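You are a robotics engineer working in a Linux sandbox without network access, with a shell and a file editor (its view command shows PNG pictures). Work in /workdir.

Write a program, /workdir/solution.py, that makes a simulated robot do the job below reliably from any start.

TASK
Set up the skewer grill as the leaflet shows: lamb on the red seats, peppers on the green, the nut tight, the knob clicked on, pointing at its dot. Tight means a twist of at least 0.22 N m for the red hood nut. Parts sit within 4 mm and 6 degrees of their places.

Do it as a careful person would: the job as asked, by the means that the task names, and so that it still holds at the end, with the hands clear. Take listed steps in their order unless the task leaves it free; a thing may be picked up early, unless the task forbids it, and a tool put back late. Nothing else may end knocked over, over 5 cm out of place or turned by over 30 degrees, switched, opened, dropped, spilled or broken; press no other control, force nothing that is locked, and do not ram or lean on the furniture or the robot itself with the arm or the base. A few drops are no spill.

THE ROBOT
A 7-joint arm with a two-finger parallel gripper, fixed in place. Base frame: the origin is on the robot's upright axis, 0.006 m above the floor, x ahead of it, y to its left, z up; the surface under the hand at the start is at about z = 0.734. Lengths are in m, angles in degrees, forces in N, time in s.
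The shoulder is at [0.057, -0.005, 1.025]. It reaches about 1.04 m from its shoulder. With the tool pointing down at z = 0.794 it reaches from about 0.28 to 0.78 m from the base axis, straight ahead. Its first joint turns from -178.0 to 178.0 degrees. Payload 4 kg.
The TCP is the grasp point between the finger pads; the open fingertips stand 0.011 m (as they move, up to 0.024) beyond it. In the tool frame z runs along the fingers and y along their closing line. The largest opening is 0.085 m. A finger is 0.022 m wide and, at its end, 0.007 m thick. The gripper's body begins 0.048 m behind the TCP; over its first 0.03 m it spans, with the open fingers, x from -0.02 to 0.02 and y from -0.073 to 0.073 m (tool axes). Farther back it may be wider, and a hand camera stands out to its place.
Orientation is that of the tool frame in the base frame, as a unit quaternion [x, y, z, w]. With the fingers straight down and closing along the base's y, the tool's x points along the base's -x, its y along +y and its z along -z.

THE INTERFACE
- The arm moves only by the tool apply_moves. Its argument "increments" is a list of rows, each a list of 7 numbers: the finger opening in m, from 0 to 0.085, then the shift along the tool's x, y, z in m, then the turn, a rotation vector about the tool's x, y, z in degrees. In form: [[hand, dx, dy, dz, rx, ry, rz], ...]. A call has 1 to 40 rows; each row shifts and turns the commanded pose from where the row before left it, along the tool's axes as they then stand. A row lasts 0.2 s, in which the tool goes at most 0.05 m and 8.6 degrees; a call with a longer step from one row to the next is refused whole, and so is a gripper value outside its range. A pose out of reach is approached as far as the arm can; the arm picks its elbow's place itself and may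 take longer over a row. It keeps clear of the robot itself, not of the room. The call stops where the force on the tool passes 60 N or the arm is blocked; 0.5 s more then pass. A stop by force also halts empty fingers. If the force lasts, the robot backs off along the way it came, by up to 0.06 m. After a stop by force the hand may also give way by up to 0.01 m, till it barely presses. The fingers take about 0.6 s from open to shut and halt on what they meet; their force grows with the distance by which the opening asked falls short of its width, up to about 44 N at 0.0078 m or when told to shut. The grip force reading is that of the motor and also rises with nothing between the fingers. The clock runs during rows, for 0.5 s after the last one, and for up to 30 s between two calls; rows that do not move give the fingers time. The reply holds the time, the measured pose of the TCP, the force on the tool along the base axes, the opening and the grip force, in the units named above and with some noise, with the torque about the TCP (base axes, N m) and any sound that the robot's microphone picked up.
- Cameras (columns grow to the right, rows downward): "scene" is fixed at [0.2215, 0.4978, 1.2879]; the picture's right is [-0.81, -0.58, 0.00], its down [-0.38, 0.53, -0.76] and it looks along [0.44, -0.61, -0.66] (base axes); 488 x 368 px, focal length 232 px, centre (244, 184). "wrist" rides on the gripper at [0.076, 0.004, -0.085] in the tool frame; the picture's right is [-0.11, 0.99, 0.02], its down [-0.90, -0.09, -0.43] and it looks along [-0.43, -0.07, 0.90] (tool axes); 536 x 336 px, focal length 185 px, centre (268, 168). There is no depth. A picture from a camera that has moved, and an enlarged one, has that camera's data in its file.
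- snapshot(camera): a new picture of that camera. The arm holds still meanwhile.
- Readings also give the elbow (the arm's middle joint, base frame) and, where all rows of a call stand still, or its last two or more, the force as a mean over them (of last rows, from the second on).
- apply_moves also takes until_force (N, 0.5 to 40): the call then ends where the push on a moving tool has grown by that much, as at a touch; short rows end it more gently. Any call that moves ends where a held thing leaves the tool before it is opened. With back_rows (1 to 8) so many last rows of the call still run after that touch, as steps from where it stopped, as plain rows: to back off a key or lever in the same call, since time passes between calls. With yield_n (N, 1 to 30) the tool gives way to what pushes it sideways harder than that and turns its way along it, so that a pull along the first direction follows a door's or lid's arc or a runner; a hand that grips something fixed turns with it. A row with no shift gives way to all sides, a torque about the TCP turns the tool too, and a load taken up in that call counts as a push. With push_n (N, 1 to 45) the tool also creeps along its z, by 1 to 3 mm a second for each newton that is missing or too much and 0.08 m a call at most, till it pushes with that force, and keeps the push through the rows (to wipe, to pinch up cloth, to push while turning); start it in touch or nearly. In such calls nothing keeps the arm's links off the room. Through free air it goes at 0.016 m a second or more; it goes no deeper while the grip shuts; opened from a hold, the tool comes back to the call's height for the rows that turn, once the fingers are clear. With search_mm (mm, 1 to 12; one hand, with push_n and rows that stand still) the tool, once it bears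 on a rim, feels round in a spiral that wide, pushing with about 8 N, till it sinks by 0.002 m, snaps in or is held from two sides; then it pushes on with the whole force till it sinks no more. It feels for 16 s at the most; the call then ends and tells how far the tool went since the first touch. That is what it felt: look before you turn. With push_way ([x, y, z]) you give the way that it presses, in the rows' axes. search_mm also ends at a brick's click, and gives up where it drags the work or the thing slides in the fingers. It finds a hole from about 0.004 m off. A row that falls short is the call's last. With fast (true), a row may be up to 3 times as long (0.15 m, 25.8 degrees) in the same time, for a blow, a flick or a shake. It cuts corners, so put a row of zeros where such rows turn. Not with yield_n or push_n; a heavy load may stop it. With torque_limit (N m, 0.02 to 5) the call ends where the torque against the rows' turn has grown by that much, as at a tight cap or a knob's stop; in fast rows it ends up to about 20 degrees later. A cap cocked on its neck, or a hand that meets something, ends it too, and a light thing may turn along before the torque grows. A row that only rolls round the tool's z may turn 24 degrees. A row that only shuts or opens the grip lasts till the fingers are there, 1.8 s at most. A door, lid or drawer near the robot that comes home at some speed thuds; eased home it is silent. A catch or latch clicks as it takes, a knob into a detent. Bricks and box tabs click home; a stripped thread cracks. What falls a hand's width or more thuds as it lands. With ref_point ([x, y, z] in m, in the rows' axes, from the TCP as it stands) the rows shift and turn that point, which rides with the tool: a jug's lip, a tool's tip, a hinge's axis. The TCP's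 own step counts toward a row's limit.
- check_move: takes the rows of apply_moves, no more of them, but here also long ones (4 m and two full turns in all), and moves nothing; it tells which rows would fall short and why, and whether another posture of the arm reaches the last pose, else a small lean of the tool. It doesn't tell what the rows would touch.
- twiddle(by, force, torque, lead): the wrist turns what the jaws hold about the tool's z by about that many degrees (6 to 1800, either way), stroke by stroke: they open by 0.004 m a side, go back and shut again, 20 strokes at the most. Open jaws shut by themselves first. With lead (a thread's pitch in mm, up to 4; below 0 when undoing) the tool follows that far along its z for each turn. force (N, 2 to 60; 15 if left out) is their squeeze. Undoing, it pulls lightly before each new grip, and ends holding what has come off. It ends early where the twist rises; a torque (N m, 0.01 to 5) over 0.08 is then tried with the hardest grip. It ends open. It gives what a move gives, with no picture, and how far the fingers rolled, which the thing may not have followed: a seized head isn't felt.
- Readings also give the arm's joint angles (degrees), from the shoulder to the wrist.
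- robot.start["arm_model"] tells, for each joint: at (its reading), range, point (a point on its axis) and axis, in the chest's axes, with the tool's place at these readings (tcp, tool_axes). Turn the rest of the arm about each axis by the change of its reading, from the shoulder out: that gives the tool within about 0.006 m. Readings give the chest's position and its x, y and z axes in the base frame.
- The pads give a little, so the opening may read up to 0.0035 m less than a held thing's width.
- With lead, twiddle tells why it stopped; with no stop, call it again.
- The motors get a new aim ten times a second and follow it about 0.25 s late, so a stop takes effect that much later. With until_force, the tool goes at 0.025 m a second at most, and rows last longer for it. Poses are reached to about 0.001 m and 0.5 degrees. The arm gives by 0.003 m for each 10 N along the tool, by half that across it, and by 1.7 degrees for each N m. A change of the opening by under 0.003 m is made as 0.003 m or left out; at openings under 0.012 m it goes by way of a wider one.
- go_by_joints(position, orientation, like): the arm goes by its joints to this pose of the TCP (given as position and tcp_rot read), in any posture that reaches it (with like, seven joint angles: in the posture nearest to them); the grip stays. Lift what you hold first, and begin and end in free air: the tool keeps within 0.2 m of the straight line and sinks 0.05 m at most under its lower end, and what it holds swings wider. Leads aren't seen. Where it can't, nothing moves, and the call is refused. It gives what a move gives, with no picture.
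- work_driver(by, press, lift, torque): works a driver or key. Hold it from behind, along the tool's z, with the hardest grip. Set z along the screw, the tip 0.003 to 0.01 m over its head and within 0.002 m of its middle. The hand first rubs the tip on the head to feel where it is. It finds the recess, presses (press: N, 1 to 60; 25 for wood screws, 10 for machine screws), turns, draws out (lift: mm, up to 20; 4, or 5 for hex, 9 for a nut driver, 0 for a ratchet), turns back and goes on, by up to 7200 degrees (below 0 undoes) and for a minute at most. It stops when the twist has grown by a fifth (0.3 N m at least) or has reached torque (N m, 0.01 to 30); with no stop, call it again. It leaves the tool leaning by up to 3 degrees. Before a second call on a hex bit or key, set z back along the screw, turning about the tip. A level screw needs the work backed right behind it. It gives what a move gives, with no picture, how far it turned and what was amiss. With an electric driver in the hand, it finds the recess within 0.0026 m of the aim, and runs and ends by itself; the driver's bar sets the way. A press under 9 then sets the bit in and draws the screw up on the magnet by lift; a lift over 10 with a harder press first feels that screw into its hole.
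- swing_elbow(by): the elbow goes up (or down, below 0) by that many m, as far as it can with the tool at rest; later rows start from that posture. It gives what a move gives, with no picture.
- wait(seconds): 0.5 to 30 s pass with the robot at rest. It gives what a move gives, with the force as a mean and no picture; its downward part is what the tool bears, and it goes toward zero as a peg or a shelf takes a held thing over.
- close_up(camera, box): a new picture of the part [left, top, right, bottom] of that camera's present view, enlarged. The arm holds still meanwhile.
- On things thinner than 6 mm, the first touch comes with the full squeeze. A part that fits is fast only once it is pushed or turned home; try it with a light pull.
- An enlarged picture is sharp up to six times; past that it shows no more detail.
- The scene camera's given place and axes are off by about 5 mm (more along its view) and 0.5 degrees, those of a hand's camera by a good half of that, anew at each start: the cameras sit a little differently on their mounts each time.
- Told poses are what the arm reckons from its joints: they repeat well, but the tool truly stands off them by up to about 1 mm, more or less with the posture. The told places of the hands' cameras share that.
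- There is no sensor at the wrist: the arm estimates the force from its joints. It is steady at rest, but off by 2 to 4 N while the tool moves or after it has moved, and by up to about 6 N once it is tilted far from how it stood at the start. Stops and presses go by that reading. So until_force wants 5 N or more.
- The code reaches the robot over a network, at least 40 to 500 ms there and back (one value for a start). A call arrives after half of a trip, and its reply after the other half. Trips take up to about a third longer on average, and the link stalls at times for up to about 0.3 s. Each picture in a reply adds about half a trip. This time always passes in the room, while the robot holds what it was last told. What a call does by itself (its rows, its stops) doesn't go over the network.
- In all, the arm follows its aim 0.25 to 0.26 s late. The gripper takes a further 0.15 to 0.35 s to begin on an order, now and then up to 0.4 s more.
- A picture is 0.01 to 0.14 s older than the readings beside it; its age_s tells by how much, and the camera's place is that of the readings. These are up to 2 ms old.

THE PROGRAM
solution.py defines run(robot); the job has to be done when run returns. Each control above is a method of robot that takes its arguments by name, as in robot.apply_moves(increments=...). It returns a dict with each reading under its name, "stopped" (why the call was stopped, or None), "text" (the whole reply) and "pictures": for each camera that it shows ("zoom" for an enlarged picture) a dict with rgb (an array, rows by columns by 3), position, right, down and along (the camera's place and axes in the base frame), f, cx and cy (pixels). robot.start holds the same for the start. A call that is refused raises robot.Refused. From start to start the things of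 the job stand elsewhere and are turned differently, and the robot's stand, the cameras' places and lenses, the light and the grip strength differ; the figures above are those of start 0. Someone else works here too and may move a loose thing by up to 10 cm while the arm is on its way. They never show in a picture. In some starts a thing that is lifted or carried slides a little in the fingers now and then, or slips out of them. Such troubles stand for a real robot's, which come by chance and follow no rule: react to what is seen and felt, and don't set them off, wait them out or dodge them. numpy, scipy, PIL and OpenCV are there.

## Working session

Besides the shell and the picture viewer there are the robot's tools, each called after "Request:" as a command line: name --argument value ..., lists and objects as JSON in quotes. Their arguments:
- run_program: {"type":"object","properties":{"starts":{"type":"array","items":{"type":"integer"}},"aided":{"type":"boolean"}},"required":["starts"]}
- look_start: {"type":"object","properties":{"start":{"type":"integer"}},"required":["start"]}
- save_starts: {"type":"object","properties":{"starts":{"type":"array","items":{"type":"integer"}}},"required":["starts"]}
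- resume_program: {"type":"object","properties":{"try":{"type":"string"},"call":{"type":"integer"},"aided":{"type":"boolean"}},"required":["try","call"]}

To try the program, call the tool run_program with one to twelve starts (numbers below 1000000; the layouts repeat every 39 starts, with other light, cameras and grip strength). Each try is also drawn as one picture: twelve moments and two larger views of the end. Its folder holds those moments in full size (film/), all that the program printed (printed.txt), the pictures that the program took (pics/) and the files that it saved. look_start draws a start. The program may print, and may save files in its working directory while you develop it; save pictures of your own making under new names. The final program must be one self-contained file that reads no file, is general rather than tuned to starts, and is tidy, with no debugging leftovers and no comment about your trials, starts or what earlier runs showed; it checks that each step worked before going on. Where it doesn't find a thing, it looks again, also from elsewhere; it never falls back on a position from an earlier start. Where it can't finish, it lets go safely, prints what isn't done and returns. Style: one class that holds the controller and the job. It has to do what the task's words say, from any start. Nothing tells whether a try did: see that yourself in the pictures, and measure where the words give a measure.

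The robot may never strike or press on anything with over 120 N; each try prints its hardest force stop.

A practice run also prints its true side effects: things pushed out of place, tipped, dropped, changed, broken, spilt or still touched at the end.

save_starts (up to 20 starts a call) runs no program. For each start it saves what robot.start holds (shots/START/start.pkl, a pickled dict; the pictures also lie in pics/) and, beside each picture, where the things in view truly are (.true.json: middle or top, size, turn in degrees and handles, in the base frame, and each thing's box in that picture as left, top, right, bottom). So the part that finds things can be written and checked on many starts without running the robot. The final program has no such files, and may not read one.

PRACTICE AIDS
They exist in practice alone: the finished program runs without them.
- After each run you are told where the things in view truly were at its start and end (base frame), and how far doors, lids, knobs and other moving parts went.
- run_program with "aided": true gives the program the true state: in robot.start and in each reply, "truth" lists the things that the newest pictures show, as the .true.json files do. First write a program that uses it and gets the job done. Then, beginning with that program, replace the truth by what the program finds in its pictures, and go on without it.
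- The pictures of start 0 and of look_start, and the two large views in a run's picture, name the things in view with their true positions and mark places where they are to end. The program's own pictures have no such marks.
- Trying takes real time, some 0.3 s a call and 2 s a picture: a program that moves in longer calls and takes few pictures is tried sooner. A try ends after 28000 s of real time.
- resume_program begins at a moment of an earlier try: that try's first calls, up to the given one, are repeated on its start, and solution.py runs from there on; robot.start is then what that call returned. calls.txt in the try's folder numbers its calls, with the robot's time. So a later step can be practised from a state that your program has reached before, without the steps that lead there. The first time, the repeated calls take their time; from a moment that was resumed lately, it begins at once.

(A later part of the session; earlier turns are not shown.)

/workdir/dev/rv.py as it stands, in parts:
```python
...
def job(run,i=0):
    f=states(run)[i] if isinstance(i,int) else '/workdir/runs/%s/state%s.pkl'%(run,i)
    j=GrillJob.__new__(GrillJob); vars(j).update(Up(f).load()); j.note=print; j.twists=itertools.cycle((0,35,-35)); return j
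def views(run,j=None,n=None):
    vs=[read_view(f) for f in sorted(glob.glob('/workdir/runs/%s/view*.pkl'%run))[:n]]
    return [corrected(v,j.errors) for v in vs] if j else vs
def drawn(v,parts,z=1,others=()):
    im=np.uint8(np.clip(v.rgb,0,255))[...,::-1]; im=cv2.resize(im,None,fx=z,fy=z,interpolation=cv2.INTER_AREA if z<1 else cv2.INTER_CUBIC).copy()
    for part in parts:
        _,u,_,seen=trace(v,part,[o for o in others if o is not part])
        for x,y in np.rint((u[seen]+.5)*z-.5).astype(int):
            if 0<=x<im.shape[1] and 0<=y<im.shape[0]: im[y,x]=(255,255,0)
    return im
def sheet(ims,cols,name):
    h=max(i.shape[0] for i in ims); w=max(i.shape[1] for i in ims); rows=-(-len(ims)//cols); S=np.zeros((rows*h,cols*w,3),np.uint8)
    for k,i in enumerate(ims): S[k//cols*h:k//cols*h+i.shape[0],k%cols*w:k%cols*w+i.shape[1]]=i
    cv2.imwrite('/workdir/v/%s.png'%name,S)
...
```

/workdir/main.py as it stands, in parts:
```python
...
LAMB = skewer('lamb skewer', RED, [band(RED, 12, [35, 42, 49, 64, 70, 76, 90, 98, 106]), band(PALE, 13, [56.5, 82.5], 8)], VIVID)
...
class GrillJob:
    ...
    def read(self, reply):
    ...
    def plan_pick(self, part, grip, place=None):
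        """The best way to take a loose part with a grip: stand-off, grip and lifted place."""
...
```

```bash
cd /workdir; ./lg 020_start1 020_start11 | grep -v -e "'touch'" | cut -c1-220
```

```text
== 020_start1
#64 gri:0.72/0 lea:0.63/31 boa:0.55/0 lam:0.66/2 lam:0.66/1 lam:0.51/89 pep:0.66/94 pep:0.61/97 hoo:0.63/0 gua:0.72/0 nut:0.78/4 kno:0.76/3 cup:0.62/2 cup:0.60/1 cup:0.58/0 cup:0.57/1 cup:0.56/1 cup:0.53/1 0.97
#88 inspect 0.67 [-0.153 0.056 0.] 0.02
#88 sits cup 0.21 [-0.1 0.2 -2.2] 0.24
#88 sits cup 0.23 [0. -0.1 -2.1] 0.63
#88 sits cup 0.18 [0.2 0.1 -3.] 1.68
#88 sits cup 0.19 [-2. 1.6 -1.9] 0.65
#88 sits cup 0.2 [-0.2 0.3 -2.2] 1.03
#88 sits cup 0.21 [0. -0.2 -2.9] 0.5
 REFUSED 118 go_by_joints it found no way there; nothing moved [-72. -15. 0. 108. -36. 91. 82.]
 REFUSED 119 go_by_joints it found no way there; nothing moved [-72. -15. 0. 108. -36. 91. 82.]
 REFUSED 119 go_by_joints it found no way there; nothing moved [-55. -9. 1. 96. -29. 94. 63.]
 REFUSED 120 go_by_joints it found no way there; nothing moved [-55. -9. 1. 96. -29. 94. 63.]
 REFUSED 121 go_by_joints it found no way there; nothing moved [-55. -9. 1. 96. -29. 94. 63.]
 REFUSED 122 go_by_joints it found no way there; nothing moved [-72. -15. 0. 108. -36. 91. 82.]
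 REFUSED 122 go_by_joints it found no way there; nothing moved [-60. -12. 4. 102. -32. 92. 72.]
 REFUSED 122 go_by_joints it found no way there; nothing moved [-53. -11. 6. 100. -30. 92. 67.]
 REFUSED 123 go_by_joints it found no way there; nothing moved [-60. -12. 4. 102. -32. 92. 72.]
 REFUSED 123 go_by_joints it found no way there; nothing moved [-42. -13. 15. 101. -28. 90. 65.]
 REFUSED 123 go_by_joints it found no way there; nothing moved [-33. -13. 21. 101. -27. 89. 62.]
 REFUSED 124 go_by_joints it found no way there; nothing moved [-42. -13. 15. 101. -28. 90. 65.]
 REFUSED 124 go_by_joints it found no way there; nothing moved [-33. -14. 21. 101. -26. 89. 62.]
 REFUSED 125 go_by_joints it found no way there; nothing moved [-42. -13. 15. 101. -28. 90. 65.]
 REFUSED 125 go_by_joints it found no way there; nothing moved [-33. -14. 21. 101. -26. 89. 63.]
 REFUSED 126 go_by_joints it found no way there; nothing moved [-42. -13. 15. 101. -28. 90. 65.]
 REFUSED 126 go_by_joints it found no way there; nothing moved [-33. -14. 21. 101. -26. 89. 62.]
 REFUSED 127 go_by_joints it found no way there; nothing moved [-42. -13. 15. 101. -28. 90. 65.]
 REFUSED 127 go_by_joints it found no way there; nothing moved [-33. -14. 21. 101. -26. 89. 62.]
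 REFUSED 128 go_by_joints it found no way there; nothing moved [-42. -13. 15. 101. -28. 90. 65.]
 REFUSED 128 go_by_joints it found no way there; nothing moved [-33. -14. 21. 101. -26. 89. 62.]
 REFUSED 129 go_by_joints it found no way there; nothing moved [-42. -13. 15. 101. -28. 90. 65.]
 REFUSED 129 go_by_joints it found no way there; nothing moved [-33. -14. 21. 101. -26. 89. 62.]
 REFUSED 130 go_by_joints it found no way there; nothing moved [-42. -13. 15. 101. -28. 90. 65.]
 REFUSED 130 go_by_joints it found no way there; nothing moved [-33. -14. 21. 101. -26. 89. 62.]
 REFUSED 131 go_by_joints it found no way there; nothing moved [-42. -13. 15. 101. -28. 90. 65.]
 REFUSED 131 go_by_joints it found no way there; nothing moved [-33. -14. 21. 101. -26. 89. 62.]
 REFUSED 132 go_by_joints it found no way there; nothing moved [-42. -13. 15. 101. -28. 90. 65.]
 REFUSED 132 go_by_joints it found no way there; nothing moved [-33. -14. 21. 101. -26. 89. 62.]
 REFUSED 133 go_by_joints it found no way there; nothing moved [-42. -13. 15. 101. -28. 90. 65.]
 REFUSED 133 go_by_joints it found no way there; nothing moved [-33. -14. 21. 101. -26. 89. 62.]
 REFUSED 134 go_by_joints it found no way there; nothing moved [-42. -13. 15. 101. -28. 90. 65.]
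 REFUSED 134 go_by_joints it found no way there; nothing moved [-33. -14. 21. 101. -26. 89. 62.]
 REFUSED 135 go_by_joints it found no way there; nothing moved [-42. -13. 15. 101. -28. 90. 65.]
 REFUSED 135 go_by_joints it found no way there; nothing moved [-33. -14. 21. 101. -26. 89. 62.]
 REFUSED 136 go_by_joints it found no way there; nothing moved [-42. -13. 15. 101. -28. 90. 65.]
 REFUSED 136 go_by_joints it found no way there; nothing moved [-33. -14. 21. 101. -26. 89. 62.]
 REFUSED 137 go_by_joints it found no way there; nothing moved [-42. -13. 15. 101. -28. 90. 65.]
 REFUSED 137 go_by_joints it found no way there; nothing moved [-33. -14. 21. 101. -26. 89. 62.]
 REFUSED 138 go_by_joints it found no way there; nothing moved [-42. -13. 15. 101. -28. 90. 65.]
 REFUSED 138 go_by_joints it found no way there; nothing moved [-33. -14. 21. 101. -26. 89. 62.]
 REFUSED 139 go_by_joints it found no way there; nothing moved [-42. -13. 15. 101. -28. 90. 65.]
 REFUSED 139 go_by_joints it found no way there; nothing moved [-33. -14. 21. 101. -26. 89. 62.]
 REFUSED 140 go_by_joints it found no way there; nothing moved [-42. -13. 15. 101. -28. 90. 65.]
 REFUSED 140 go_by_joints it found no way there; nothing moved [-33. -14. 21. 101. -26. 89. 62.]
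 REFUSED 141 go_by_joints it found no way there; nothing moved [-42. -13. 15. 101. -28. 90. 65.]
 REFUSED 141 go_by_joints it found no way there; nothing moved [-33. -14. 21. 101. -26. 89. 62.]
 REFUSED 142 go_by_joints it found no way there; nothing moved [-42. -13. 15. 101. -28. 90. 65.]
 REFUSED 142 go_by_joints it found no way there; nothing moved [-33. -14. 21. 101. -26. 89. 62.]
 REFUSED 143 go_by_joints it found no way there; nothing moved [-42. -13. 15. 101. -28. 90. 65.]
 REFUSED 143 go_by_joints it found no way there; nothing moved [-33. -14. 21. 101. -26. 89. 62.]
 REFUSED 144 go_by_joints it found no way there; nothing moved [-42. -13. 15. 101. -28. 90. 65.]
 REFUSED 144 go_by_joints it found no way there; nothing moved [-33. -14. 21. 101. -26. 89. 62.]
 REFUSED 145 go_by_joints it found no way there; nothing moved [-42. -13. 15. 101. -28. 90. 65.]
 REFUSED 145 go_by_joints it found no way there; nothing moved [-33. -14. 21. 101. -26. 89. 62.]
 REFUSED 146 go_by_joints it found no way there; nothing moved [-42. -13. 15. 101. -28. 90. 65.]
 REFUSED 146 go_by_joints it found no way there; nothing moved [-33. -14. 21. 101. -26. 89. 62.]
 REFUSED 147 go_by_joints it found no way there; nothing moved [-42. -13. 15. 101. -28. 90. 65.]
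 REFUSED 147 go_by_joints it found no way there; nothing moved [-33. -14. 21. 101. -26. 89. 62.]
 REFUSED 148 go_by_joints it found no way there; nothing moved [-42. -13. 15. 101. -28. 90. 65.]
 REFUSED 148 go_by_joints it found no way there; nothing moved [-33. -14. 21. 101. -26. 89. 62.]
 REFUSED 149 go_by_joints it found no way there; nothing moved [-42. -13. 15. 101. -28. 90. 65.]
 REFUSED 149 go_by_joints it found no way there; nothing moved [-33. -14. 21. 101. -26. 89. 62.]
 REFUSED 150 go_by_joints it found no way there; nothing moved [-42. -13. 15. 101. -28. 90. 65.]
 REFUSED 150 go_by_joints it found no way there; nothing moved [-33. -14. 21. 101. -26. 89. 62.]
 REFUSED 151 go_by_joints it found no way there; nothing moved [-42. -13. 15. 101. -28. 90. 65.]
 REFUSED 151 go_by_joints it found no way there; nothing moved [-33. -14. 21. 101. -26. 89. 62.]
 REFUSED 152 go_by_joints it found no way there; nothing moved [-42. -13. 15. 101. -28. 90. 65.]
 REFUSED 152 go_by_joints it found no way there; nothing moved [-33. -14. 21. 101. -26. 89. 62.]
 REFUSED 153 go_by_joints it found no way there; nothing moved [-42. -13. 15. 101. -28. 90. 65.]
 REFUSED 153 go_by_joints it found no way there; nothing moved [-33. -14. 21. 101. -26. 89. 62.]
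 REFUSED 154 go_by_joints it found no way there; nothing moved [-42. -13. 15. 101. -28. 90. 65.]
 REFUSED 154 go_by_joints it found no way there; nothing moved [-33. -14. 21. 101. -26. 89. 62.]
 REFUSED 155 go_by_joints it found no way there; nothing moved [-42. -13. 15. 101. -28. 90. 65.]
 REFUSED 155 go_by_joints it found no way there; nothing moved [-33. -14. 21. 101. -26. 89. 62.]
 REFUSED 156 go_by_joints it found no way there; nothing moved [-42. -13. 15. 101. -28. 90. 65.]
 REFUSED 156 go_by_joints it found no way there; nothing moved [-33. -14. 21. 101. -26. 89. 62.]
 REFUSED 157 go_by_joints it found no way there; nothing moved [-42. -13. 15. 101. -28. 90. 65.]
 REFUSED 157 go_by_joints it found no way there; nothing moved [-33. -14. 21. 101. -26. 89. 62.]
 REFUSED 158 go_by_joints it found no way there; nothing moved [-42. -13. 15. 101. -28. 90. 65.]
 REFUSED 158 go_by_joints it found no way there; nothing moved [-33. -14. 21. 101. -26. 89. 62.]
 REFUSED 159 go_by_joints it found no way there; nothing moved [-42. -13. 15. 101. -28. 90. 65.]
 REFUSED 159 go_by_joints it found no way there; nothing moved [-33. -14. 21. 101. -26. 89. 62.]
 REFUSED 160 go_by_joints it found no way there; nothing moved [-42. -13. 15. 101. -28. 90. 65.]
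 REFUSED 160 go_by_joints it found no way there; nothing moved [-33. -14. 21. 101. -26. 89. 62.]
 REFUSED 161 go_by_joints it found no way there; nothing moved [-42. -13. 15. 101. -28. 90. 65.]
 REFUSED 161 go_by_joints it found no way there; nothing moved [-33. -14. 21. 101. -26. 89. 62.]
 REFUSED 162 go_by_joints it found no way there; nothing moved [-42. -13. 15. 101. -28. 90. 65.]
 REFUSED 162 go_by_joints it found no way there; nothing moved [-33. -14. 21. 101. -26. 89. 62.]
 REFUSED 163 go_by_joints it found no way there; nothing moved [-42. -13. 15. 101. -28. 90. 65.]
 REFUSED 163 go_by_joints it found no way there; nothing moved [-33. -14. 21. 101. -26. 89. 62.]
 REFUSED 164 go_by_joints it found no way there; nothing moved [-42. -13. 15. 101. -28. 90. 65.]
 REFUSED 164 go_by_joints it found no way there; nothing moved [-33. -14. 21. 101. -26. 89. 62.]
 REFUSED 165 go_by_joints it found no way there; nothing moved [-42. -13. 15. 101. -28. 90. 65.]
 REFUSED 165 go_by_joints it found no way there; nothing moved [-33. -14. 21. 101. -26. 89. 62.]
 REFUSED 166 go_by_joints it found no way there; nothing moved [-42. -13. 15. 101. -28. 90. 65.]
 REFUSED 166 go_by_joints it found no way there; nothing moved [-33. -14. 21. 101. -26. 89. 62.]
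 REFUSED 167 go_by_joints it found no way there; nothing moved [-42. -13. 15. 101. -28. 90. 65.]
 REFUSED 167 go_by_joints it found no way there; nothing moved [-33. -14. 21. 101. -26. 89. 62.]
 REFUSED 168 go_by_joints it found no way there; nothing moved [-42. -13. 15. 101. -28. 90. 65.]
 REFUSED 168 go_by_joints it found no way there; nothing moved [-33. -14. 21. 101. -26. 89. 62.]
 REFUSED 169 go_by_joints it found no way there; nothing moved [-42. -13. 15. 101. -28. 90. 65.]
 REFUSED 169 go_by_joints it found no way there; nothing moved [-33. -14. 21. 101. -26. 89. 62.]
 REFUSED 170 go_by_joints it found no way there; nothing moved [-42. -13. 15. 101. -28. 90. 65.]
 REFUSED 170 go_by_joints it found no way there; nothing moved [-33. -14. 21. 101. -26. 89. 62.]
 REFUSED 171 go_by_joints it found no way there; nothing moved [-42. -13. 15. 101. -28. 90. 65.]
 REFUSED 171 go_by_joints it found no way there; nothing moved [-33. -14. 21. 101. -26. 89. 62.]
 REFUSED 172 go_by_joints it found no way there; nothing moved [-42. -13. 15. 101. -28. 90. 65.]
 REFUSED 172 go_by_joints it found no way there; nothing moved [-33. -14. 21. 101. -26. 89. 62.]
 REFUSED 173 go_by_joints it found no way there; nothing moved [-42. -13. 15. 101. -28. 90. 65.]
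 REFUSED 173 go_by_joints it found no way there; nothing moved [-33. -14. 21. 101. -26. 89. 62.]
 REFUSED 174 go_by_joints it found no way there; nothing moved [-42. -13. 15. 101. -28. 90. 65.]
 REFUSED 174 go_by_joints it found no way there; nothing moved [-33. -14. 21. 101. -26. 89. 62.]
 REFUSED 175 go_by_joints it found no way there; nothing moved [-42. -13. 15. 101. -28. 90. 65.]
 REFUSED 175 go_by_joints it found no way there; nothing moved [-33. -14. 21. 101. -26. 89. 62.]
 REFUSED 176 go_by_joints it found no way there; nothing moved [-42. -13. 15. 101. -28. 90. 65.]
 REFUSED 176 go_by_joints it found no way there; nothing moved [-33. -14. 21. 101. -26. 89. 62.]
 REFUSED 177 go_by_joints it found no way there; nothing moved [-42. -13. 15. 101. -28. 90. 65.]
 REFUSED 177 go_by_joints it found no way there; nothing moved [-33. -14. 21. 101. -26. 89. 62.]
 REFUSED 178 go_by_joints it found no way there; nothing moved [-42. -13. 15. 101. -28. 90. 65.]
 REFUSED 178 go_by_joints it found no way there; nothing moved [-33. -14. 21. 101. -26. 89. 62.]
 REFUSED 179 go_by_joints it found no way there; nothing moved [-42. -13. 15. 101. -28. 90. 65.]
 REFUSED 179 go_by_joints it found no way there; nothing moved [-33. -14. 21. 101. -26. 89. 62.]
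 REFUSED 180 go_by_joints it found no way there; nothing moved [-42. -13. 15. 101. -28. 90. 65.]
 REFUSED 180 go_by_joints it found no way there; nothing moved [-33. -14. 21. 101. -26. 89. 62.]
 REFUSED 181 go_by_joints it found no way there; nothing moved [-42. -13. 15. 101. -28. 90. 65.]
 REFUSED 181 go_by_joints it found no way there; nothing moved [-33. -14. 21. 101. -26. 89. 62.]
 REFUSED 182 go_by_joints it found no way there; nothing moved [-42. -13. 15. 101. -28. 90. 65.]
 REFUSED 182 go_by_joints it found no way there; nothing moved [-33. -14. 21. 101. -26. 89. 62.]
 REFUSED 183 go_by_joints it found no way there; nothing moved [-42. -13. 15. 101. -28. 90. 65.]
 REFUSED 183 go_by_joints it found no way there; nothing moved [-33. -14. 21. 101. -26. 89. 62.]
 REFUSED 184 go_by_joints it found no way there; nothing moved [-42. -13. 15. 101. -28. 90. 65.]
 REFUSED 184 go_by_joints it found no way there; nothing moved [-33. -14. 21. 101. -26. 89. 62.]
 REFUSED 185 go_by_joints it found no way there; nothing moved [-42. -13. 15. 101. -28. 90. 65.]
 REFUSED 185 go_by_joints it found no way there; nothing moved [-33. -14. 21. 101. -26. 89. 62.]
 REFUSED 186 go_by_joints it found no way there; nothing moved [-42. -13. 15. 101. -28. 90. 65.]
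 REFUSED 186 go_by_joints it found no way there; nothing moved [-33. -14. 21. 101. -26. 89. 62.]
 REFUSED 187 go_by_joints it found no way there; nothing moved [-42. -13. 15. 101. -28. 90. 65.]
 REFUSED 187 go_by_joints it found no way there; nothing moved [-33. -14. 21. 101. -26. 89. 62.]
 REFUSED 188 go_by_joints it found no way there; nothing moved [-42. -13. 15. 101. -28. 90. 65.]
 REFUSED 188 go_by_joints it found no way there; nothing moved [-33. -14. 21. 101. -26. 89. 62.]
 REFUSED 189 go_by_joints it found no way there; nothing moved [-42. -13. 15. 101. -28. 90. 65.]
 REFUSED 189 go_by_joints it found no way there; nothing moved [-33. -14. 21. 101. -26. 89. 62.]
 REFUSED 190 go_by_joints it found no way there; nothing moved [-42. -13. 15. 101. -28. 90. 65.]
 REFUSED 190 go_by_joints it found no way there; nothing moved [-33. -14. 21. 101. -26. 89. 62.]
 REFUSED 191 go_by_joints it found no way there; nothing moved [-42. -13. 15. 101. -28. 90. 65.]
 REFUSED 191 go_by_joints it found no way there; nothing moved [-33. -14. 21. 101. -26. 89. 62.]
 REFUSED 192 go_by_joints it found no way there; nothing moved [-42. -13. 15. 101. -28. 90. 65.]
 REFUSED 192 go_by_joints it found no way there; nothing moved [-33. -14. 21. 101. -26. 89. 62.]
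 REFUSED 193 go_by_joints it found no way there; nothing moved [-42. -13. 15. 101. -28. 90. 65.]
< truncated lines 161-2067 >
...cup 0.71 [0.064 0.779 0.598] 0.55
#1523 sits guard 0.74 [0.961 -0.267 -0.019] 0.07
#1523 sits pepper skewer 0.16 [0.307 0.137 -0.263] 3.19
#1523 sits lamb skewer 0.63 [-0.67 0.467 0.948] 3.21
#1523 sits pepper skewer 0.62 [-0.1 0.7 1.1] 3.11
#1523 sits lamb skewer 0.63 [0.12 -0.325 0.675] 3.38
#1523 sits pepper skewer 0.66 [-0.3 -0.3 1.3] 3.56
#1523 sits lamb skewer 0.14 [-0.462 0.012 -0.341] 2.08
#1542 found lamb skewer (array([0.688, 0.066, 0.76]), 0.55, 91)
#1542 found pepper skewer (array([0.703, -0.092, 0.76]), 0.65, 96)
#1542 PLAN pepper skewer [0.726 -0.028 0.766] -9.45 [0.055 0.032 0.044] [-0.743 0. -0.669]
#1546 pregrasp 0.65 0.64 [-0.1 -0.2 -1.4]
#1554 hold 0.77 [-2.2 0. 3.1] [-0. -0. 0.]
#1561 hold 0.71 [-0.631 0.03 0.76] [-0. -0. 0.]
#1561 point 0.71 [-5.8 0.4 -0.]
#1565 hold 0.77 [0.321 -0.44 -0.398] [-0. -0. 0.]
#1566 grill 0.58 478 [0.136 0.249 0.]
#1571 height 0.64
#1576 sits pepper skewer 0.71 [0.285 -0.147 -0.374] 0.9
#1576 MISHAP no lamb skewer can be gripped
#1602 inspect 0.56 [0.43 0.186 0.] 0.24
#1602 sits cup 0.7 [0.056 0.613 0.633] 0.76
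#1602 sits guard 0.73 [0.643 0.053 0.278] 0.18
#1602 sits pepper skewer 0.68 [0.2 -0.2 1.2] 3.28
#1602 sits lamb skewer 0.67 [-0.6 0.3 1.7] 3.12
#1602 sits pepper skewer 0.66 [-0.3 0.4 1.2] 2.96
#1602 sits lamb skewer 0.65 [-1. -0.4 1.3] 3.31
#1602 sits pepper skewer 0.62 [-0.476 -0.845 0.846] 3.53
#1602 sits lamb skewer 0.19 [0.21 -0.498 0.065] 4.94
#1620 MISHAP no lamb skewer can be gripped
#1644 inspect 0.56 [0.457 0.114 -0.] 0.07
#1644 sits cup 0.7 [-0.197 0.386 0.254] 0.72
#1644 sits guard 0.75 [1.1 -0.2 0.1] 0.13
#1644 sits pepper skewer 0.67 [-0.4 -0.3 1.2] 3.25
#1644 sits lamb skewer 0.67 [-0.5 -0.4 1.3] 2.77
#1644 sits pepper skewer 0.66 [-0.3 1.3 1.3] 3.29
#1644 sits lamb skewer 0.67 [0.9 -0.8 1.3] 3.83
#1644 sits pepper skewer 0.7 [-0.4 -0.3 1.4] 3.79
#1644 sits lamb skewer 0.11 [-0.014 0.508 -0.342] 4.47
#1644 MISHAP no lamb skewer can be gripped
#1668 inspect 0.56 [0.476 0.131 -0.] 0.22
#1668 sits cup 0.72 [0.059 0.678 0.305] 0.78
#1668 sits guard 0.75 [0.919 -0.355 0.082] 0.03
#1668 sits pepper skewer 0.62 [-0.281 -0.453 0.577] 3.15
#1668 sits lamb skewer 0.6 [-0.6 0.8 1.1] 3.32
#1668 sits pepper skewer 0.64 [0.6 0.4 1.3] 3.0
#1668 sits lamb skewer 0.64 [0.706 -0.416 0.894] 3.57
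#1668 sits pepper skewer 0.65 [0.4 0.2 1.2] 3.5
#1668 sits lamb skewer 0.13 [-0.682 -0.434 -0.094] 4.35
#1668 MISHAP no lamb skewer can be gripped
#1692 inspect 0.58 [0.306 0.156 -0.] 0.22
#1692 sits cup 0.7 [-0.091 0.468 0.086] 0.26
#1692 sits guard 0.73 [0.541 -0.631 0.129] 0.17
#1692 sits pepper skewer 0.64 [-0.381 -0.489 0.613] 3.25
#1692 sits lamb skewer 0.66 [-0.7 0.3 1.2] 3.19
#1692 sits pepper skewer 0.63 [-0.2 0.1 1.4] 2.91
#1692 sits lamb skewer 0.64 [0.6 -1.2 1.] 3.83
#1692 sits pepper skewer 0.68 [-0.9 -0.7 1.7] 3.34
#1692 sits lamb skewer 0.15 [0.201 -0.435 0.246] 3.96
#1692 MISHAP no lamb skewer can be gripped
#1716 inspect 0.58 [0.405 0.257 -0.] 0.21
#1716 sits cup 0.69 [-0.041 0.545 0.28] 0.58
#1716 sits guard 0.73 [0.575 0.011 0.328] 0.19
#1716 sits pepper skewer 0.68 [0.2 -0.3 1.3] 3.21
#1716 sits lamb skewer 0.68 [0.9 -0.4 1.2] 2.66
#1716 sits pepper skewer 0.65 [-0.3 0.2 1.3] 2.91
#1716 sits lamb skewer 0.67 [0.5 0.3 1.2] 3.28
#1716 sits pepper skewer 0.68 [0.3 -0.4 1.3] 3.53
#1716 sits lamb skewer 0.14 [0.044 -0.355 0.544] 4.48
#1716 MISHAP no lamb skewer can be gripped
#1740 inspect 0.57 [0.467 0.192 -0.] 0.2
#1740 sits cup 0.69 [0.05 0.516 0.389] 0.42
#1740 sits guard 0.73 [0.664 -0.054 0.382] 0.18
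#1740 sits pepper skewer 0.68 [0.2 -0.3 1.3] 3.2
#1740 sits lamb skewer 0.69 [-0.1 0.3 1.5] 3.07
#1740 sits pepper skewer 0.65 [-0.3 0.2 1.2] 2.88
#1740 sits lamb skewer 0.66 [-0.8 -0. 1.4] 3.15
#1740 sits pepper skewer 0.67 [0.3 -0.3 1.3] 3.45
#1740 sits lamb skewer 0.18 [0.819 -0.029 0.076] 4.82
#1742 END ['lamb skewer', 'hood', 'nut', 'knob']
== 020_start11
#65 gri:0.82/0 lea:0.66/31 boa:0.51/0 lam:0.72/1 lam:0.66/95 lam:0.61/4 pep:0.69/2 pep:0.64/2 pep:0.48/97 hoo:0.66/0 gua:0.66/90 nut:0.85/2 kno:0.79/1 cup:0.71/0 cup:0.70/0 cup:0.67/0 cup:0.61/0 cup:0.60/1 cup:0.54/20 0.
#65 PLAN cup [0.547 0.307 0.759] -11.43 [-0.055 0.032 0.04] [0.309 0. -0.951]
#69 pregrasp 0.72 0.81 [0.061 -0.067 0.007]
#76 hold 0.77 [0.115 0.131 -0.443] [0.093 -0.468 0.03]
#80 hold 0.67 [-0.005 0.055 -0.122] [-0.137 -0.355 -0.046]
#81 grill 0.69 425 [-0.001 0.287 0.]
#85 height 0.88
#89 sits cup 0.82 [1.1 -0.4 0.5] 0.45
#89 PLAN cup [0.468 0.286 0.759] -11.63 [-0.055 -0.032 0.04] [-0.309 0. -0.951]
#96 pregrasp 0.71 0.73 [0.028 0.02 -0.062]
#103 hold 0.71 [-0.302 0.215 0.714] [-0.004 -0.458 0.002]
#106 hold 0.67 [-0.252 0.01 0.33] [0.053 -0.023 -0.014]
#110 grill 0.65 527 [-0.151 0.11 0.]
#114 height -0.2
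#118 sits cup 0.76 [0.381 0.395 -0.038] 0.82
#118 PLAN cup [0.549 0.392 0.759] -11.03 [0. 0.064 0.04] [0.309 0. -0.951]
#124 pregrasp 0.7 0.81 [-0.009 -0.031 0.263]
#131 hold 0.77 [0.642 0.135 -0.023] [0.164 -0.263 0.055]
#135 hold 0.64 [-0.035 -0.038 -0.063] [0.013 -0.309 0.004]
#136 grill 0.56 717 [0.572 0.091 0.]
#140 height 0.73
#144 sits cup 0.79 [1.4 -0.5 0.6] 0.3
#144 PLAN cup [0.449 0.401 0.759] -10.51 [-0. -0.064 0.04] [-0.309 0. -0.951]
#151 pregrasp 0.63 0.74 [0.157 0.019 -0.132]
#158 hold 0.74 [-0.802 0.095 0.372] [0.176 -0.707 -0.056]
#161 hold 0.65 [-0.202 0.019 0.244] [0.086 -0.06 -0.027]
#165 grill 0.62 528 [0.192 0.542 0.]
#169 height -0.12
#173 sits cup 0.78 [-0.006 0.701 0.036] 0.72
#173 PLAN cup [0.468 0.468 0.759] -9.52 [0.055 0.032 0.04] [-0.309 0. -0.951]
#179 pregrasp 0.64 0.75 [0.086 0.01 0.073]
#186 hold 0.74 [-0.446 0.149 0.632] [0.154 -0.632 -0.051]
#191 hold 0.68 [-0.245 -0.054 0.246] [0.156 -0.196 -0.05]
#192 grill 0.55 771 [-0.3 1. 0.]
#196 height -0.09
#200 sits cup 0.75 [-0.125 0.99 0.085] 0.75
#200 PLAN cup [0.405 0.474 0.755] -8.59 [0.055 -0.032 0.04] [-0.309 0. -0.951]
#207 pregrasp 0.55 0.59 [0.027 -0.052 -0.338]
#214 hold 0.67 [0.004 -0.063 0.53] [0.52 -0.409 -0.169]
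#218 hold 0.61 [-0.186 -0.045 0.238] [0.038 -0.102 -0.013]
#219 grill 0.46 831 [-0.375 -0.049 0.]
#223 height -0.27
#227 sits cup 0.73 [0.218 -0.334 -0.517] 0.94
#227 PLAN guard [0.662 0.535 0.773] -10.38 [0. 0. 0.041] [0.788 0. -0.616]
#232 pregrasp 0.66 0.66 [-0.121 -0.174 0.162]
#240 hold 0.74 [-0.206 0.605 0.673] [-0.083 -0.121 -0.106]
#245 hold 0.8 [-0.791 0.148 0.859] [-0.097 0.061 -0.125]
#247 grill 0.6 981 [-0.402 0.3 0.]
#252 height 0.3
#259 sits guard 0.76 [0.599 -0.901 0.106] 0.05
#259 PLAN pepper skewer [0.68 -0.038 0.758] -12.06 [-0.055 0.032 0.044] [-0.743 0. -0.669]
#265 pregrasp 0.66 0.69 [-0.2 1.1 0.1]
#273 hold 0.81 [-1.5 -0. 1.8] [-0. 0. 0.]
#277 hold 0.77 [-0.294 0.237 0.396] [-0. -0. 0.]
#277 point 0.77 [-8.1 1.2 0.2]
#281 hold 0.74 [-0.394 0.075 0.327] [-0. -0. 0.]
#282 grill 0.51 599 [0.449 -0.759 -0.]
#287 height 0.57
#292 sits pepper skewer 0.71 [0.055 0.468 0.094] 1.18
#292 PLAN lamb skewer [0.699 -0.12 0.758] -12.23 [-0.055 -0.032 0.044] [-0.743 0. -0.669]
#297 pregrasp 0.7 0.65 [0.003 0.917 0.023]
#305 hold 0.76 [-1.5 0.3 2.2] [-0. -0. 0.]
 REFUSED 306 go_by_joints it found no way there; nothing moved [-0. 51. -0. 43. 0. 92. -2.]
 REFUSED 308 go_by_joints it found no way there; nothing moved [32. 56. 0. 39. 47. 94. 81.]
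#314 hold 0.73 [-0.279 -0.003 0.405] [-0. -0. 0.]
#314 point 0.8 [-10. 0.2 0.2]
#320 hold 0.68 [-0.762 -0.286 0.935] [0. -0. -0.]
#321 grill 0.53 869 [0.42 -0.004 0.]
#326 height 0.94
#331 sits lamb skewer 0.58 [0.064 -0.601 0.204] 1.25
#331 PLAN lamb skewer [0.69 -0.201 0.759] -11.34 [0. 0.064 0.044] [-0.743 0. -0.669]
#337 pregrasp 0.63 0.67 [-0.59 -0.237 -0.477]
#345 hold 0.8 [-1.4 0.2 2.4] [-0. -0. 0.]
#351 hold 0.78 [-0.611 -0.056 0.751] [-0. -0. 0.]
#351 point 0.67 [-4.8 0.5 0.]
#356 hold 0.79 [-0.056 -0.038 0.044] [-0. -0. 0.]
#357 grill 0.45 927 [0.168 0.12 0.]
#362 height 0.44
#367 sits lamb skewer 0.66 [0.274 0.137 -0.113] 0.38
#367 PLAN pepper skewer [0.724 -0.25 0.759] -11.03 [-0. -0.064 0.044] [-0.743 0. -0.669]
#371 pregrasp 0.68 0.65 [-0.3 1.4 0.2]
#379 hold 0.79 [-1.5 0.3 3.2] [-0. -0. 0.]
#384 hold 0.68 [-0.437 -0.044 0.48] [-0. -0. 0.]
#384 point 0.69 [-7.9 0.3 0.3]
#388 hold 0.62 [-0.258 -0.014 0.443] [0. -0. -0.]
#389 grill 0.49 962 [0.145 -0.117 0.]
#394 height 1.1
#399 sits pepper skewer 0.66 [-0.302 -0.789 -0.012] 0.23
#399 PLAN lamb skewer [0.707 -0.028 0.773] 6.23 None [0.766 0. 0.643]
#407 pregrasp 0.66 0.67 [0.227 -0.31 0.363]
#414 hold 0.79 [-1.2 0.3 1.4] [0. 0. -0.]
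#440 found lamb skewer (array([0.467, 0.287, 0.773]), 0.7, 88)
#440 PLAN lamb skewer [0.488 0.35 0.771] -8.43 [0.055 -0.032 0.044] [-0.743 0. -0.669]
#445 pregrasp 0.69 0.66 [0.019 -0.014 0.017]
#453 hold 0.69 [-2. 0.6 2.1] [-0. -0. 0.]
#459 hold 0.74 [-0.621 -0.182 0.726] [-0. -0. 0.]
#459 point 0.77 [-4.7 -0.3 0.]
#463 hold 0.7 [-0.298 0.296 0.288] [-0. -0. 0.]
#464 grill 0.48 683 [0.288 -0.661 0.]
#469 height 0.86
#474 sits lamb skewer 0.68 [-0.812 -0.458 -0.006] 0.58
#474 PLAN pepper skewer [0.793 -0.109 0.774] 7.44 None [-0.94 0. 0.342]
#481 pregrasp 0.57 0.89 [0.08 0.527 0.261]
#488 hold 0.59 [-0.053 0.044 0.284] [0. -0. 0.]
#514 found pepper skewer (array([0.474, 0.279, 0.775]), 0.77, 93)
#514 PLAN pepper skewer [0.533 0.31 0.778] -6.65 [0.055 0.032 0.044] [-0.857 0. -0.515]
#520 pregrasp 0.78 0.78 [0.566 0.279 0.168]
#528 hold 0.85 [-2.2 -0.2 2.2] [0. -0. -0.]
#535 hold 0.84 [-0.221 -0.068 0.305] [0. -0. -0.]
#535 point 0.81 [-5.9 0.6 0.5]
#541 hold 0.75 [-0.481 -0.121 0.429] [0. -0. -0.]
#542 grill 0.49 503 [-0.059 -0.267 0.]
#547 height 1.8
#552 sits pepper skewer 0.7 [0.234 0.049 0.522] 0.29
#578 inspect 0.6 [0.329 0.165 -0.] 0.16
#578 sits guard 0.67 [0.307 -0.178 -0.044] 0.31
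#578 sits pepper skewer 0.66 [0.1 0.6 1.3] 3.45
#578 sits lamb skewer 0.68 [0.5 0.2 1.3] 2.68
#578 sits pepper skewer 0.61 [-0.6 0.1 1.2] 2.8
#578 sits lamb skewer 0.62 [-0.6 -0.4 1.1] 3.38
#578 sits pepper skewer 0.69 [0.1 -1.2 1.5] 3.25
#578 sits lamb skewer 0.69 [-0.4 -0.2 1.1] 2.35
#578 sits hood 0.09 [-0.057 0.857 0.102] 0.17
#578 PLAN hood [0.535 -0.278 0.758] -11.8 [0. 0. 0.188] [-0. 0. -1.]
#584 pregrasp 0.66 0.72 [0.341 0.001 0.451]
#594 hold 0.81 [0.35 0.119 -0.206] [-0.002 0.001 0.]
#602 hold 0.8 [-0.016 0.03 -0.036] [0.02 -0.029 0.]
#609 height 0.83
#616 sits hood 0.78 [-0.1 -0.5 1.1] 0.07
#616 PLAN nut [0.649 0.355 0.758] -10.57 [0. 0. 0.226] [-0. 0. -1.]
#623 pregrasp 0.84 0.77 [0.107 -0.096 -0.044]
#630 hold 0.83 [0.177 0.337 -0.02] [-0.262 -0.071 -0.006]
#634 hold 0.79 [-0.147 -0.061 0.052] [-0.138 -0.378 -0.013]
#635 grill 0.58 308 [-0.356 -0.327 0.]
#639 height -2.07
#643 sits nut 0.8 [0.3 0.5 -1.3] 1.16
#646 sits nut 0.77 [0.549 0.776 -0.746] 1.33
 call 649 twiddle {'fingers rolled': 720.0, 'strokes': 5} F [-1.7, 0.0, 0.9]
 call 650 twiddle {'fingers rolled': 720.0, 'strokes': 6} F [-0.4, -0.4, 0.4]
 call 651 twiddle {'stopped': 'the twist at the wrist rose to the torque asked for', 'fingers rolled': 386.0, 'strokes': 5} F [-1.2, 0.0, 0.1]
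#651 rolled 1826.0
#655 sits nut 0.8 [-0.2 -1.1 -0.9] 1.95
#655 PLAN knob [0.716 0.349 0.758] 3.17 None [0.276 0. -0.961]
#660 pregrasp 0.78 0.74 [0.076 0.144 -0.04]
#667 hold 0.75 [0.329 0.196 0.683] [-0.22 -0.746 0.162]
#691 found knob (array([0.547, 0.307, 0.769]), 0.8, 1)
#691 PLAN knob [0.547 0.307 0.759] -1.35 [0.127 0. 0.03] [-0.469 0. -0.883]
#698 pregrasp 0.79 0.77 [-0.021 -0.032 0.099]
#705 hold 0.68 [0.17 0.32 -0.705] [-0.32 -0.805 -0.247]
#705 MISHAP the arm has no free way
#729 found knob (array([0.547, 0.307, 0.769]), 0.79, 0)
#753 inspect 0.54 [-0.18 -0.974 0.] 0.16
#753 sits knob 0.06 [-0.007 0.036 0.217] 1.61
#772 found knob (array([0.547, 0.307, 0.769]), 0.78, 0)
#772 PLAN knob [0.547 0.307 0.758] -4.11 [0.127 0. 0.03] [-0.469 0. -0.883]
#778 pregrasp 0.78 0.81 [0.136 -0.031 0.05]
#785 hold 0.86 [0.248 0.218 0.196] [-0.484 0.935 -0.037]
 REFUSED 787 go_by_joints it found no way there; nothing moved [29. 4. 30. 125. 152. -27. 45.]
 REFUSED 787 go_by_joints it found no way there; nothing moved [33. 16. 22. 104. 120. 5. 49.]
#793 hold 0.82 [0.175 0.091 -0.022] [-0.189 0.916 0.104]
#794 grill 0.53 450 [0.131 0.391 -0.]
#797 height 8.59
 call 798 apply_moves {'the tool went since the first touch': [-0.0001, -0.0003, -0.0001]} F [-2.6, 4.8, 8.0]
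#799 searched 2.01
 call 800 apply_moves {'the tool went since the first touch': [0.0002, 0.0001, 0.0]} F [-3.5, 5.5, 8.2]
 call 801 apply_moves {'the tool went since the first touch': [-0.0006, 0.0006, -0.0001]} F [-2.6, -1.5, 11.6]
#805 hold 0.82 [0.168 0.019 -0.16] [-0.105 0.4 -0.093]
#806 grill 0.51 455 [0.118 0.395 0.]
#809 height 9.17
 call 810 apply_moves {'stopped': 'stopped in row 3: it sank and bears again, or is held from two sides; the commanded pose is now the measured one', 'the tool went since the first touch': [-0.0019, 0.0005, 0.0002]} F [-
#811 searched 2.48
 call 812 apply_moves {'the tool went since the first touch': [-0.0004, -0.0001, -0.0002]} F [3.1, 0.0, 9.7]
 call 813 apply_moves {'the tool went since the first touch': [-0.0002, 0.0001, 0.0001]} F [5.8, 0.1, 9.5]
#814 MISHAP the arm has no free way
 REFUSED 815 go_by_joints it found no way there; nothing moved [20. 5. 4. 96. 76. 28. 48.]
 REFUSED 816 go_by_joints it found no way there; nothing moved [20. 5. 4. 96. 76. 28. 48.]
#843 found knob (array([0.468, 0.285, 0.769]), 0.8, 1)
#867 inspect 0.52 [-1.7 -0.9 0.] -0.69
#867 sits knob 0.06 [-1.3 -0.6 -0.9] 2.51
#885 found knob (array([0.469, 0.285, 0.769]), 0.79, 0)
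#885 PLAN knob [0.469 0.285 0.759] 2.8 None [-0. 0. -1.]
#891 pregrasp 0.78 0.76 [-0.081 0.078 -0.307]
#898 hold 0.8 [0.544 0.004 0.26] [0.329 0.594 0.021]
#922 found knob (array([0.468, 0.284, 0.769]), 0.8, 1)
#922 PLAN knob [0.468 0.285 0.759] 2.42 None [-0. 0. -1.]
#929 pregrasp 0.78 0.72 [-0.093 -0.001 -0.123]
#936 hold 0.82 [0.198 0.106 0.51] [0.201 -0.675 0.181]
#960 found knob (array([0.47 , 0.285, 0.769]), 0.82, 0)
#960 PLAN knob [0.47 0.285 0.758] 2.97 None [-0. 0. -1.]
#966 pregrasp 0.8 0.74 [-0.039 0.072 -0.216]
#973 hold 0.79 [0.33 0.13 0.081] [0.142 0.594 0.397]
#997 found knob (array([0.468, 0.285, 0.769]), 0.81, 0)
#997 PLAN knob [0.468 0.285 0.758] 2.67 None [-0. 0. -1.]
#1003 pregrasp 0.81 0.77 [-0.019 0.018 -0.137]
#1010 hold 0.79 [0.155 0.047 0.328] [0.301 0.011 0.224]
#1034 found knob (array([0.469, 0.286, 0.769]), 0.8, 1)
#1034 PLAN knob [0.468 0.286 0.759] 2.69 None [-0. 0. -1.]
#1040 pregrasp 0.78 0.71 [-0.042 0.13 -0.509]
#1047 hold 0.79 [-0.113 0.125 0.519] [0.127 -0.899 0.428]
#1071 found knob (array([0.469, 0.285, 0.768]), 0.75, 1)
#1071 PLAN knob [0.469 0.285 0.758] 2.69 None [-0. 0. -1.]
#1077 pregrasp 0.75 0.75 [-0.154 0.005 -0.002]
#1084 hold 0.82 [-0.086 0.066 0.188] [0.245 -0.442 0.16]
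#1108 found knob (array([0.468, 0.286, 0.769]), 0.8, 1)
#1108 PLAN knob [0.468 0.286 0.759] 2.42 None [-0. 0. -1.]
#1115 pregrasp 0.78 0.74 [0.035 0.157 -0.406]
#1122 hold 0.78 [0.639 -0.012 0.293] [0.495 0.997 0.227]
#1146 found knob (array([0.469, 0.285, 0.769]), 0.82, 0)
#1148 END ['knob']
```

```bash
cd /workdir; cat > lg <<'E'
#!/usr/bin/env python3
# compact log: ./lg RUN... (anomalies only) or ./lg -a FROM TO RUN
import sys,re
a=sys.argv[1:]; rng=None
if a[0]=='-a': rng=int(a[1]),int(a[2]); a=a[3:]
for r in a:
    out=[]; n=0; last=''; seq=''; ref=0
    def flush():
        global seq
        if seq: out.append('  ok:'+seq); seq=''
    for l in open('/workdir/runs/%s/log.txt'%r):
        m=re.match(r'(\d+/\d+) #(\d+) (.*)',l)
        if m: last=m[1]; n=int(m[2]); l='#%d %s'%(n,m[3])
        l=re.sub(r' +',' ',l.strip()).replace('[ ','[').replace(' ]',']').replace('array','').replace(' skewer','')
        if re.match(r'[~^ ]*$|Traceback',l) or 'state saved' in l: continue
        if rng:
            if rng[0]<=n<=rng[1]: out.append(l[:210])
            continue
        w=l.split(); v=[float(x) for x in re.findall(r'-?\d+\.\d*(?:e-?\d+)?',l)]; k=w[1] if len(w)>1 else ''
        if w[0]=='REFUSED': ref+=1; continue
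        if w[0]=='call' and ("{'stopped': 'touch'}" in l or ('twiddle' in l and ('stopped' not in l or 'torque asked' in l)) or "'snap'" in l): continue
        if k=='PLAN': seq+=' %s%s@%d'%(w[2][:3],'*'*('None' in l),n); continue
        if k=='pregrasp' and v[1]>.5 and max(map(abs,v[2:]))<2.5: continue
        if k=='hold' and v[0]>.5 and max(map(abs,v[1:4]))<4.5 and max(map(abs,v[4:]))<3: continue
        if k=='point' and v[0]>.5 and max(map(abs,v[1:]))<14: continue
        if k=='grill' and v[0]>.35 and max(map(abs,v[1:]))<1.8: continue
        if k=='height' and abs(v[0])<3.2: continue
        if k=='sits' and ((v[0]>.5 and sum(x*x for x in v[1:4])<8 and v[4]<4.8) or v[0]<.27): continue
        if k=='inspect' and v[0]>.42 and max(map(abs,v[1:]))<1.5: continue
        if k=='rolled': seq+=' r%.0f'%v[0]; continue
        if k.startswith('gri:'): l='#%d %d parts '%(n,len(w)-5)+' '.join(x for x in w[1:-1] if float(x[4:8])<.5)
        flush(); out.append(l[:190])
    flush(); print('==',r,last,'refused',ref)
    if len(out)>45: out=out[:30]+['...']+out[-14:]
    print('\n'.join(out))
E
./lg 020_start1 | head -24; grep -m1 'PLAN knob' runs/020_start11/log.txt | cut -c1-30; tail -1 runs/020_start11/log.txt; ls -l --time-style=full-iso runs/020_start1/state0000.pkl runs/020_start11/state0000.pkl | cut -c30-; du -sh runs/020*
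```

```text
== 020_start1 2009/2603 refused 1952
#64 15 parts 
#1093 MISHAP maximum recursion depth exceeded
#1153 found lamb (([0.608, 0.105, 0.82]), 0.62, 2) (([0.633, 0.016, 0.821]), 0.62, 3) (([0.69 , 0.068, 0.756]), 0.47, 86)
#1153 found pepper (([0.632, -0.164, 0.758]), 0.7, 94) (([0.699, -0.091, 0.764]), 0.63, 99) (([0.633, -0.029, 0.821]), 0.62, 3)
#1153 found hood (([0.426, -0.057, 0.766]), 0.61, 1)
#1153 found guard (([0.656, 0.534, 0.804]), 0.73, 0)
#1153 found nut (([0.626, 0.421, 0.761]), 0.75, 3)
#1153 found knob (([0.564, 0.453, 0.761]), 0.76, 3)
#1153 found cup (([0.405, 0.531, 0.766]), 0.62, 1) (([0.505, 0.419, 0.766]), 0.62, 1) (([0.366, 0.383, 0.766]), 0.6, 1) (([0.461, 0.495, 0.766]), 0.58, 1) (([0.357, 0.499, 0.766]), 0.58, 0) 
  ok: cup@1153 cup@1180 cup@1207 cup@1235 cup@1265 cup@1293 gua@1318 lam@1347 pep@1381 lam@1418 pep@1454 pep@1493
#1499 pregrasp 0.55 0.3 [0.186 0.007 -0.626]
#1499 MISHAP things near the pepper are not where they were
#1542 found lamb (([0.688, 0.066, 0.76]), 0.55, 91)
#1542 found pepper (([0.703, -0.092, 0.76]), 0.65, 96)
  ok: pep@1542
#1576 MISHAP no lamb can be gripped
#1620 MISHAP no lamb can be gripped
#1644 MISHAP no lamb can be gripped
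#1668 MISHAP no lamb can be gripped
#1692 MISHAP no lamb can be gripped
#1716 MISHAP no lamb can be gripped
#1742 END ['lamb', 'hood', 'nut', 'knob']
1496/1336 #655 PLAN knob [0.71
2446/2221 #1148 END ['knob']
227 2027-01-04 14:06:56.093622331 +0000 runs/020_start1/state0000.pkl
233 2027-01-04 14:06:55.979585498 +0000 runs/020_start11/state0000.pkl
224M	runs/020_start1
274M	runs/020_start11
```

```bash
cd /workdir && for r in runs/008_*; do echo $r $(ls -l --time-style=+%T $r/solution.py | awk '{print $6}') $(ls -ltr --time-style=+%T $r/pics | sed -n '2p;$p' | awk '{print $6}'); done; python3 - <<'E'
import re,collections
t=collections.Counter(); n=collections.Counter(); p=0
for l in open('/workdir/runs/020_start11/calls.txt'):
    w=l.split()
    if not w[0].isdigit() or int(w[0])>655: continue
    t[w[3]]+=float(w[1])-p; n[w[3]]+=1; p=float(w[1])
print({k:(n[k],round(v)) for k,v in t.items()})
E
sed -n '/#89 /,/#118 /p' runs/020_start11/log.txt | cut -c1-50; nproc; free -m
```

```text
runs/008_start11 12:35:18 00:00:00 00:00:00
runs/008_start20 12:34:40 00:00:00 00:00:00
runs/008_start21 12:35:22 00:00:00 00:00:00
runs/008_start24 12:35:18 00:00:00 00:00:00
runs/008_start25 12:35:03 00:00:00 00:00:00
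runs/008_start28 12:34:59 00:00:00 00:00:00
runs/008_start3 12:34:42 00:00:00 00:00:00
runs/008_start35 12:35:04 00:00:00 00:00:00
runs/008_start37 12:34:59 00:00:00 00:00:00
runs/008_start38 12:34:40 00:00:00 00:00:00
runs/008_start6 12:34:40 00:00:00 00:00:00
runs/008_start8 12:35:26 00:00:00 00:00:00
{'go_by_joints': (111, 483), 'wait': (93, 130), 'close_up': (250, 136), 'apply_moves': (198, 431), 'twiddle': (3, 155)}
231/200 #89 sits cup 0.82 [ 1.1 -0.4  0.5] 0.45
231/200 #89 state saved
232/200 #89 PLAN cup [0.468 0.286 0.759] -11.63 [-
240/210 #96 pregrasp 0.71 0.73 [ 0.028  0.02  -0.0
252/225 #103 hold 0.71 [-0.302  0.215  0.714] [-0.
258/230 #106 hold 0.67 [-0.252  0.01   0.33 ] [ 0.
262/230 #110 grill 0.65 527 [-0.151  0.11   0.   ]
   call 114 apply_moves {'stopped': 'touch'} F [-1
271/242 #114 height -0.2
275/246 #118 sits cup 0.76 [ 0.381  0.395 -0.038] 
2
               total        used        free      shared  buff/cache   available
Mem:            3984         299        3741          13         135        3685
Swap:              0           0           0
```

```bash
cd /workdir && for r in runs/008_*; do echo $r $(stat -c '%w' $r | cut -c12-19) $(stat -c '%y' $r/D.pkl | cut -c12-19); done | head -12; sed -n '/#259 /,/#655 /p' runs/020_start11/log.txt | grep -v -e call -e saved | cut -c1-32 | awk '{printf "%s %s %s | ", $1,$2,$3}' | cut -c1-1800
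```

```text
runs/008_start11 12:35:18 12:36:26
runs/008_start20 12:34:40 12:35:49
runs/008_start21 12:35:22 12:36:25
runs/008_start24 12:35:18 12:36:38
runs/008_start25 12:35:03 12:35:41
runs/008_start28 12:34:59 12:36:06
runs/008_start3 12:34:42 12:35:41
runs/008_start35 12:35:04 12:36:09
runs/008_start37 12:34:59 12:36:04
runs/008_start38 12:34:40 12:35:46
runs/008_start6 12:34:40 12:35:49
runs/008_start8 12:35:26 12:36:32
526/503 #259 sits | 527/503 #259 PLAN | 536/518 #265 pregrasp | 548/532 #273 hold | 555/537 #277 hold | 555/537 #277 point | 562/543 #281 hold | 564/543 #282 grill | 578/556 #287 height | 585/560 #292 sits | 585/560 #292 PLAN | 591/569 #297 pregrasp | 606/583 #305 hold | REFUSED 306 go_by_joints | REFUSED 308 go_by_joints | 629/603 #314 hold | 629/603 #314 point | 639/611 #320 hold | 641/611 #321 grill | 653/624 #326 height | 659/629 #331 sits | 660/629 #331 PLAN | 667/638 #337 pregrasp | 678/653 #345 hold | 695/667 #351 hold | 695/667 #351 point | 703/674 #356 hold | 705/674 #357 grill | 719/686 #362 height | 725/691 #367 sits | 725/691 #367 PLAN | 730/697 #371 pregrasp | 742/710 #379 hold | 758/725 #384 hold | 759/725 #384 point | 764/730 #388 hold | 766/730 #389 grill | 780/742 #394 height | 787/747 #399 sits | 788/747 #399 PLAN | 799/763 #407 pregrasp | 811/777 #414 hold | 856/822 #440 found | 857/822 #440 PLAN | 867/841 #445 pregrasp | 881/854 #453 hold | 895/866 #459 hold | 895/866 #459 point | 902/871 #463 hold | 903/871 #464 grill | 917/884 #469 height | 924/888 #474 sits | 925/888 #474 PLAN | 933/899 #481 pregrasp | 946/914 #488 hold | 988/956 #514 found | 988/956 #514 PLAN | 996/969 #520 pregrasp | 1008/984 #528 hold | 1032/1004 #535 hold | 1032/1004 #535 point | 1043/1012 #541 hold | 1044/1012 #542 grill | 1060/1025 #547 height | 1067/1029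 #552 sits | 1094/1065 #578 inspect | 1094/1065 #578 sits | 1095/1065 #578 sits | 1095/1065 #578 sits | 1096/1065 #578 sits | 1096/1065 #578 sits | 1096/1065 #578 sits | 1097/1065 #578 sits | 1097/1065 #578 sits | 1097/1065 #578 PLAN | 1105/1076 #584 pregrasp | 1121/1092 #594 hold | 1137/1102 #602 hold | 1155/1117 #609 height | 1163/1122 #616 sits | 1163/1122 #616 PLAN | 1169/1130 #623 pregrasp | 1181/1146 #630 hold | 1190/1
```

```bash
cd /workdir && ls runs/020_start1 | grep view | sed -n '/view1523/,/view1546/p' | tr '\n' ' '; cat > /tmp/a.py <<'E'
exec(open('dev/rv.py').read())
j=job('020_start1','1576')
p=[p for p in j.loose if p.kind is LAMB][0]
print(p.origin,p.axes[:,2])
sheet([drawn(v,[p],.5) for v in p.views[:2]],2,'a')
for g in LAMB.grips:
    print(round(np.degrees(np.arctan2(g.tool[0,2],-g.tool[2,2]))),j.plan_pick(p,g).cost,end=' | ')
E
python3 /tmp/a.py
```

```text
view1523.pkl view1530.pkl view1536.pkl view1542.pkl view1546.pkl [0.722 0.007 0.761] [-0.51  0.86 -0.01]
37 inf | 37 inf | 48 inf | 48 inf | 59 inf | 59 inf | -50 inf | -70 inf | 70 inf | -90 inf | 90 inf | -110 inf | 110 inf | -130 inf | 130 inf | -25 inf | 0 inf | 25 inf | 
```

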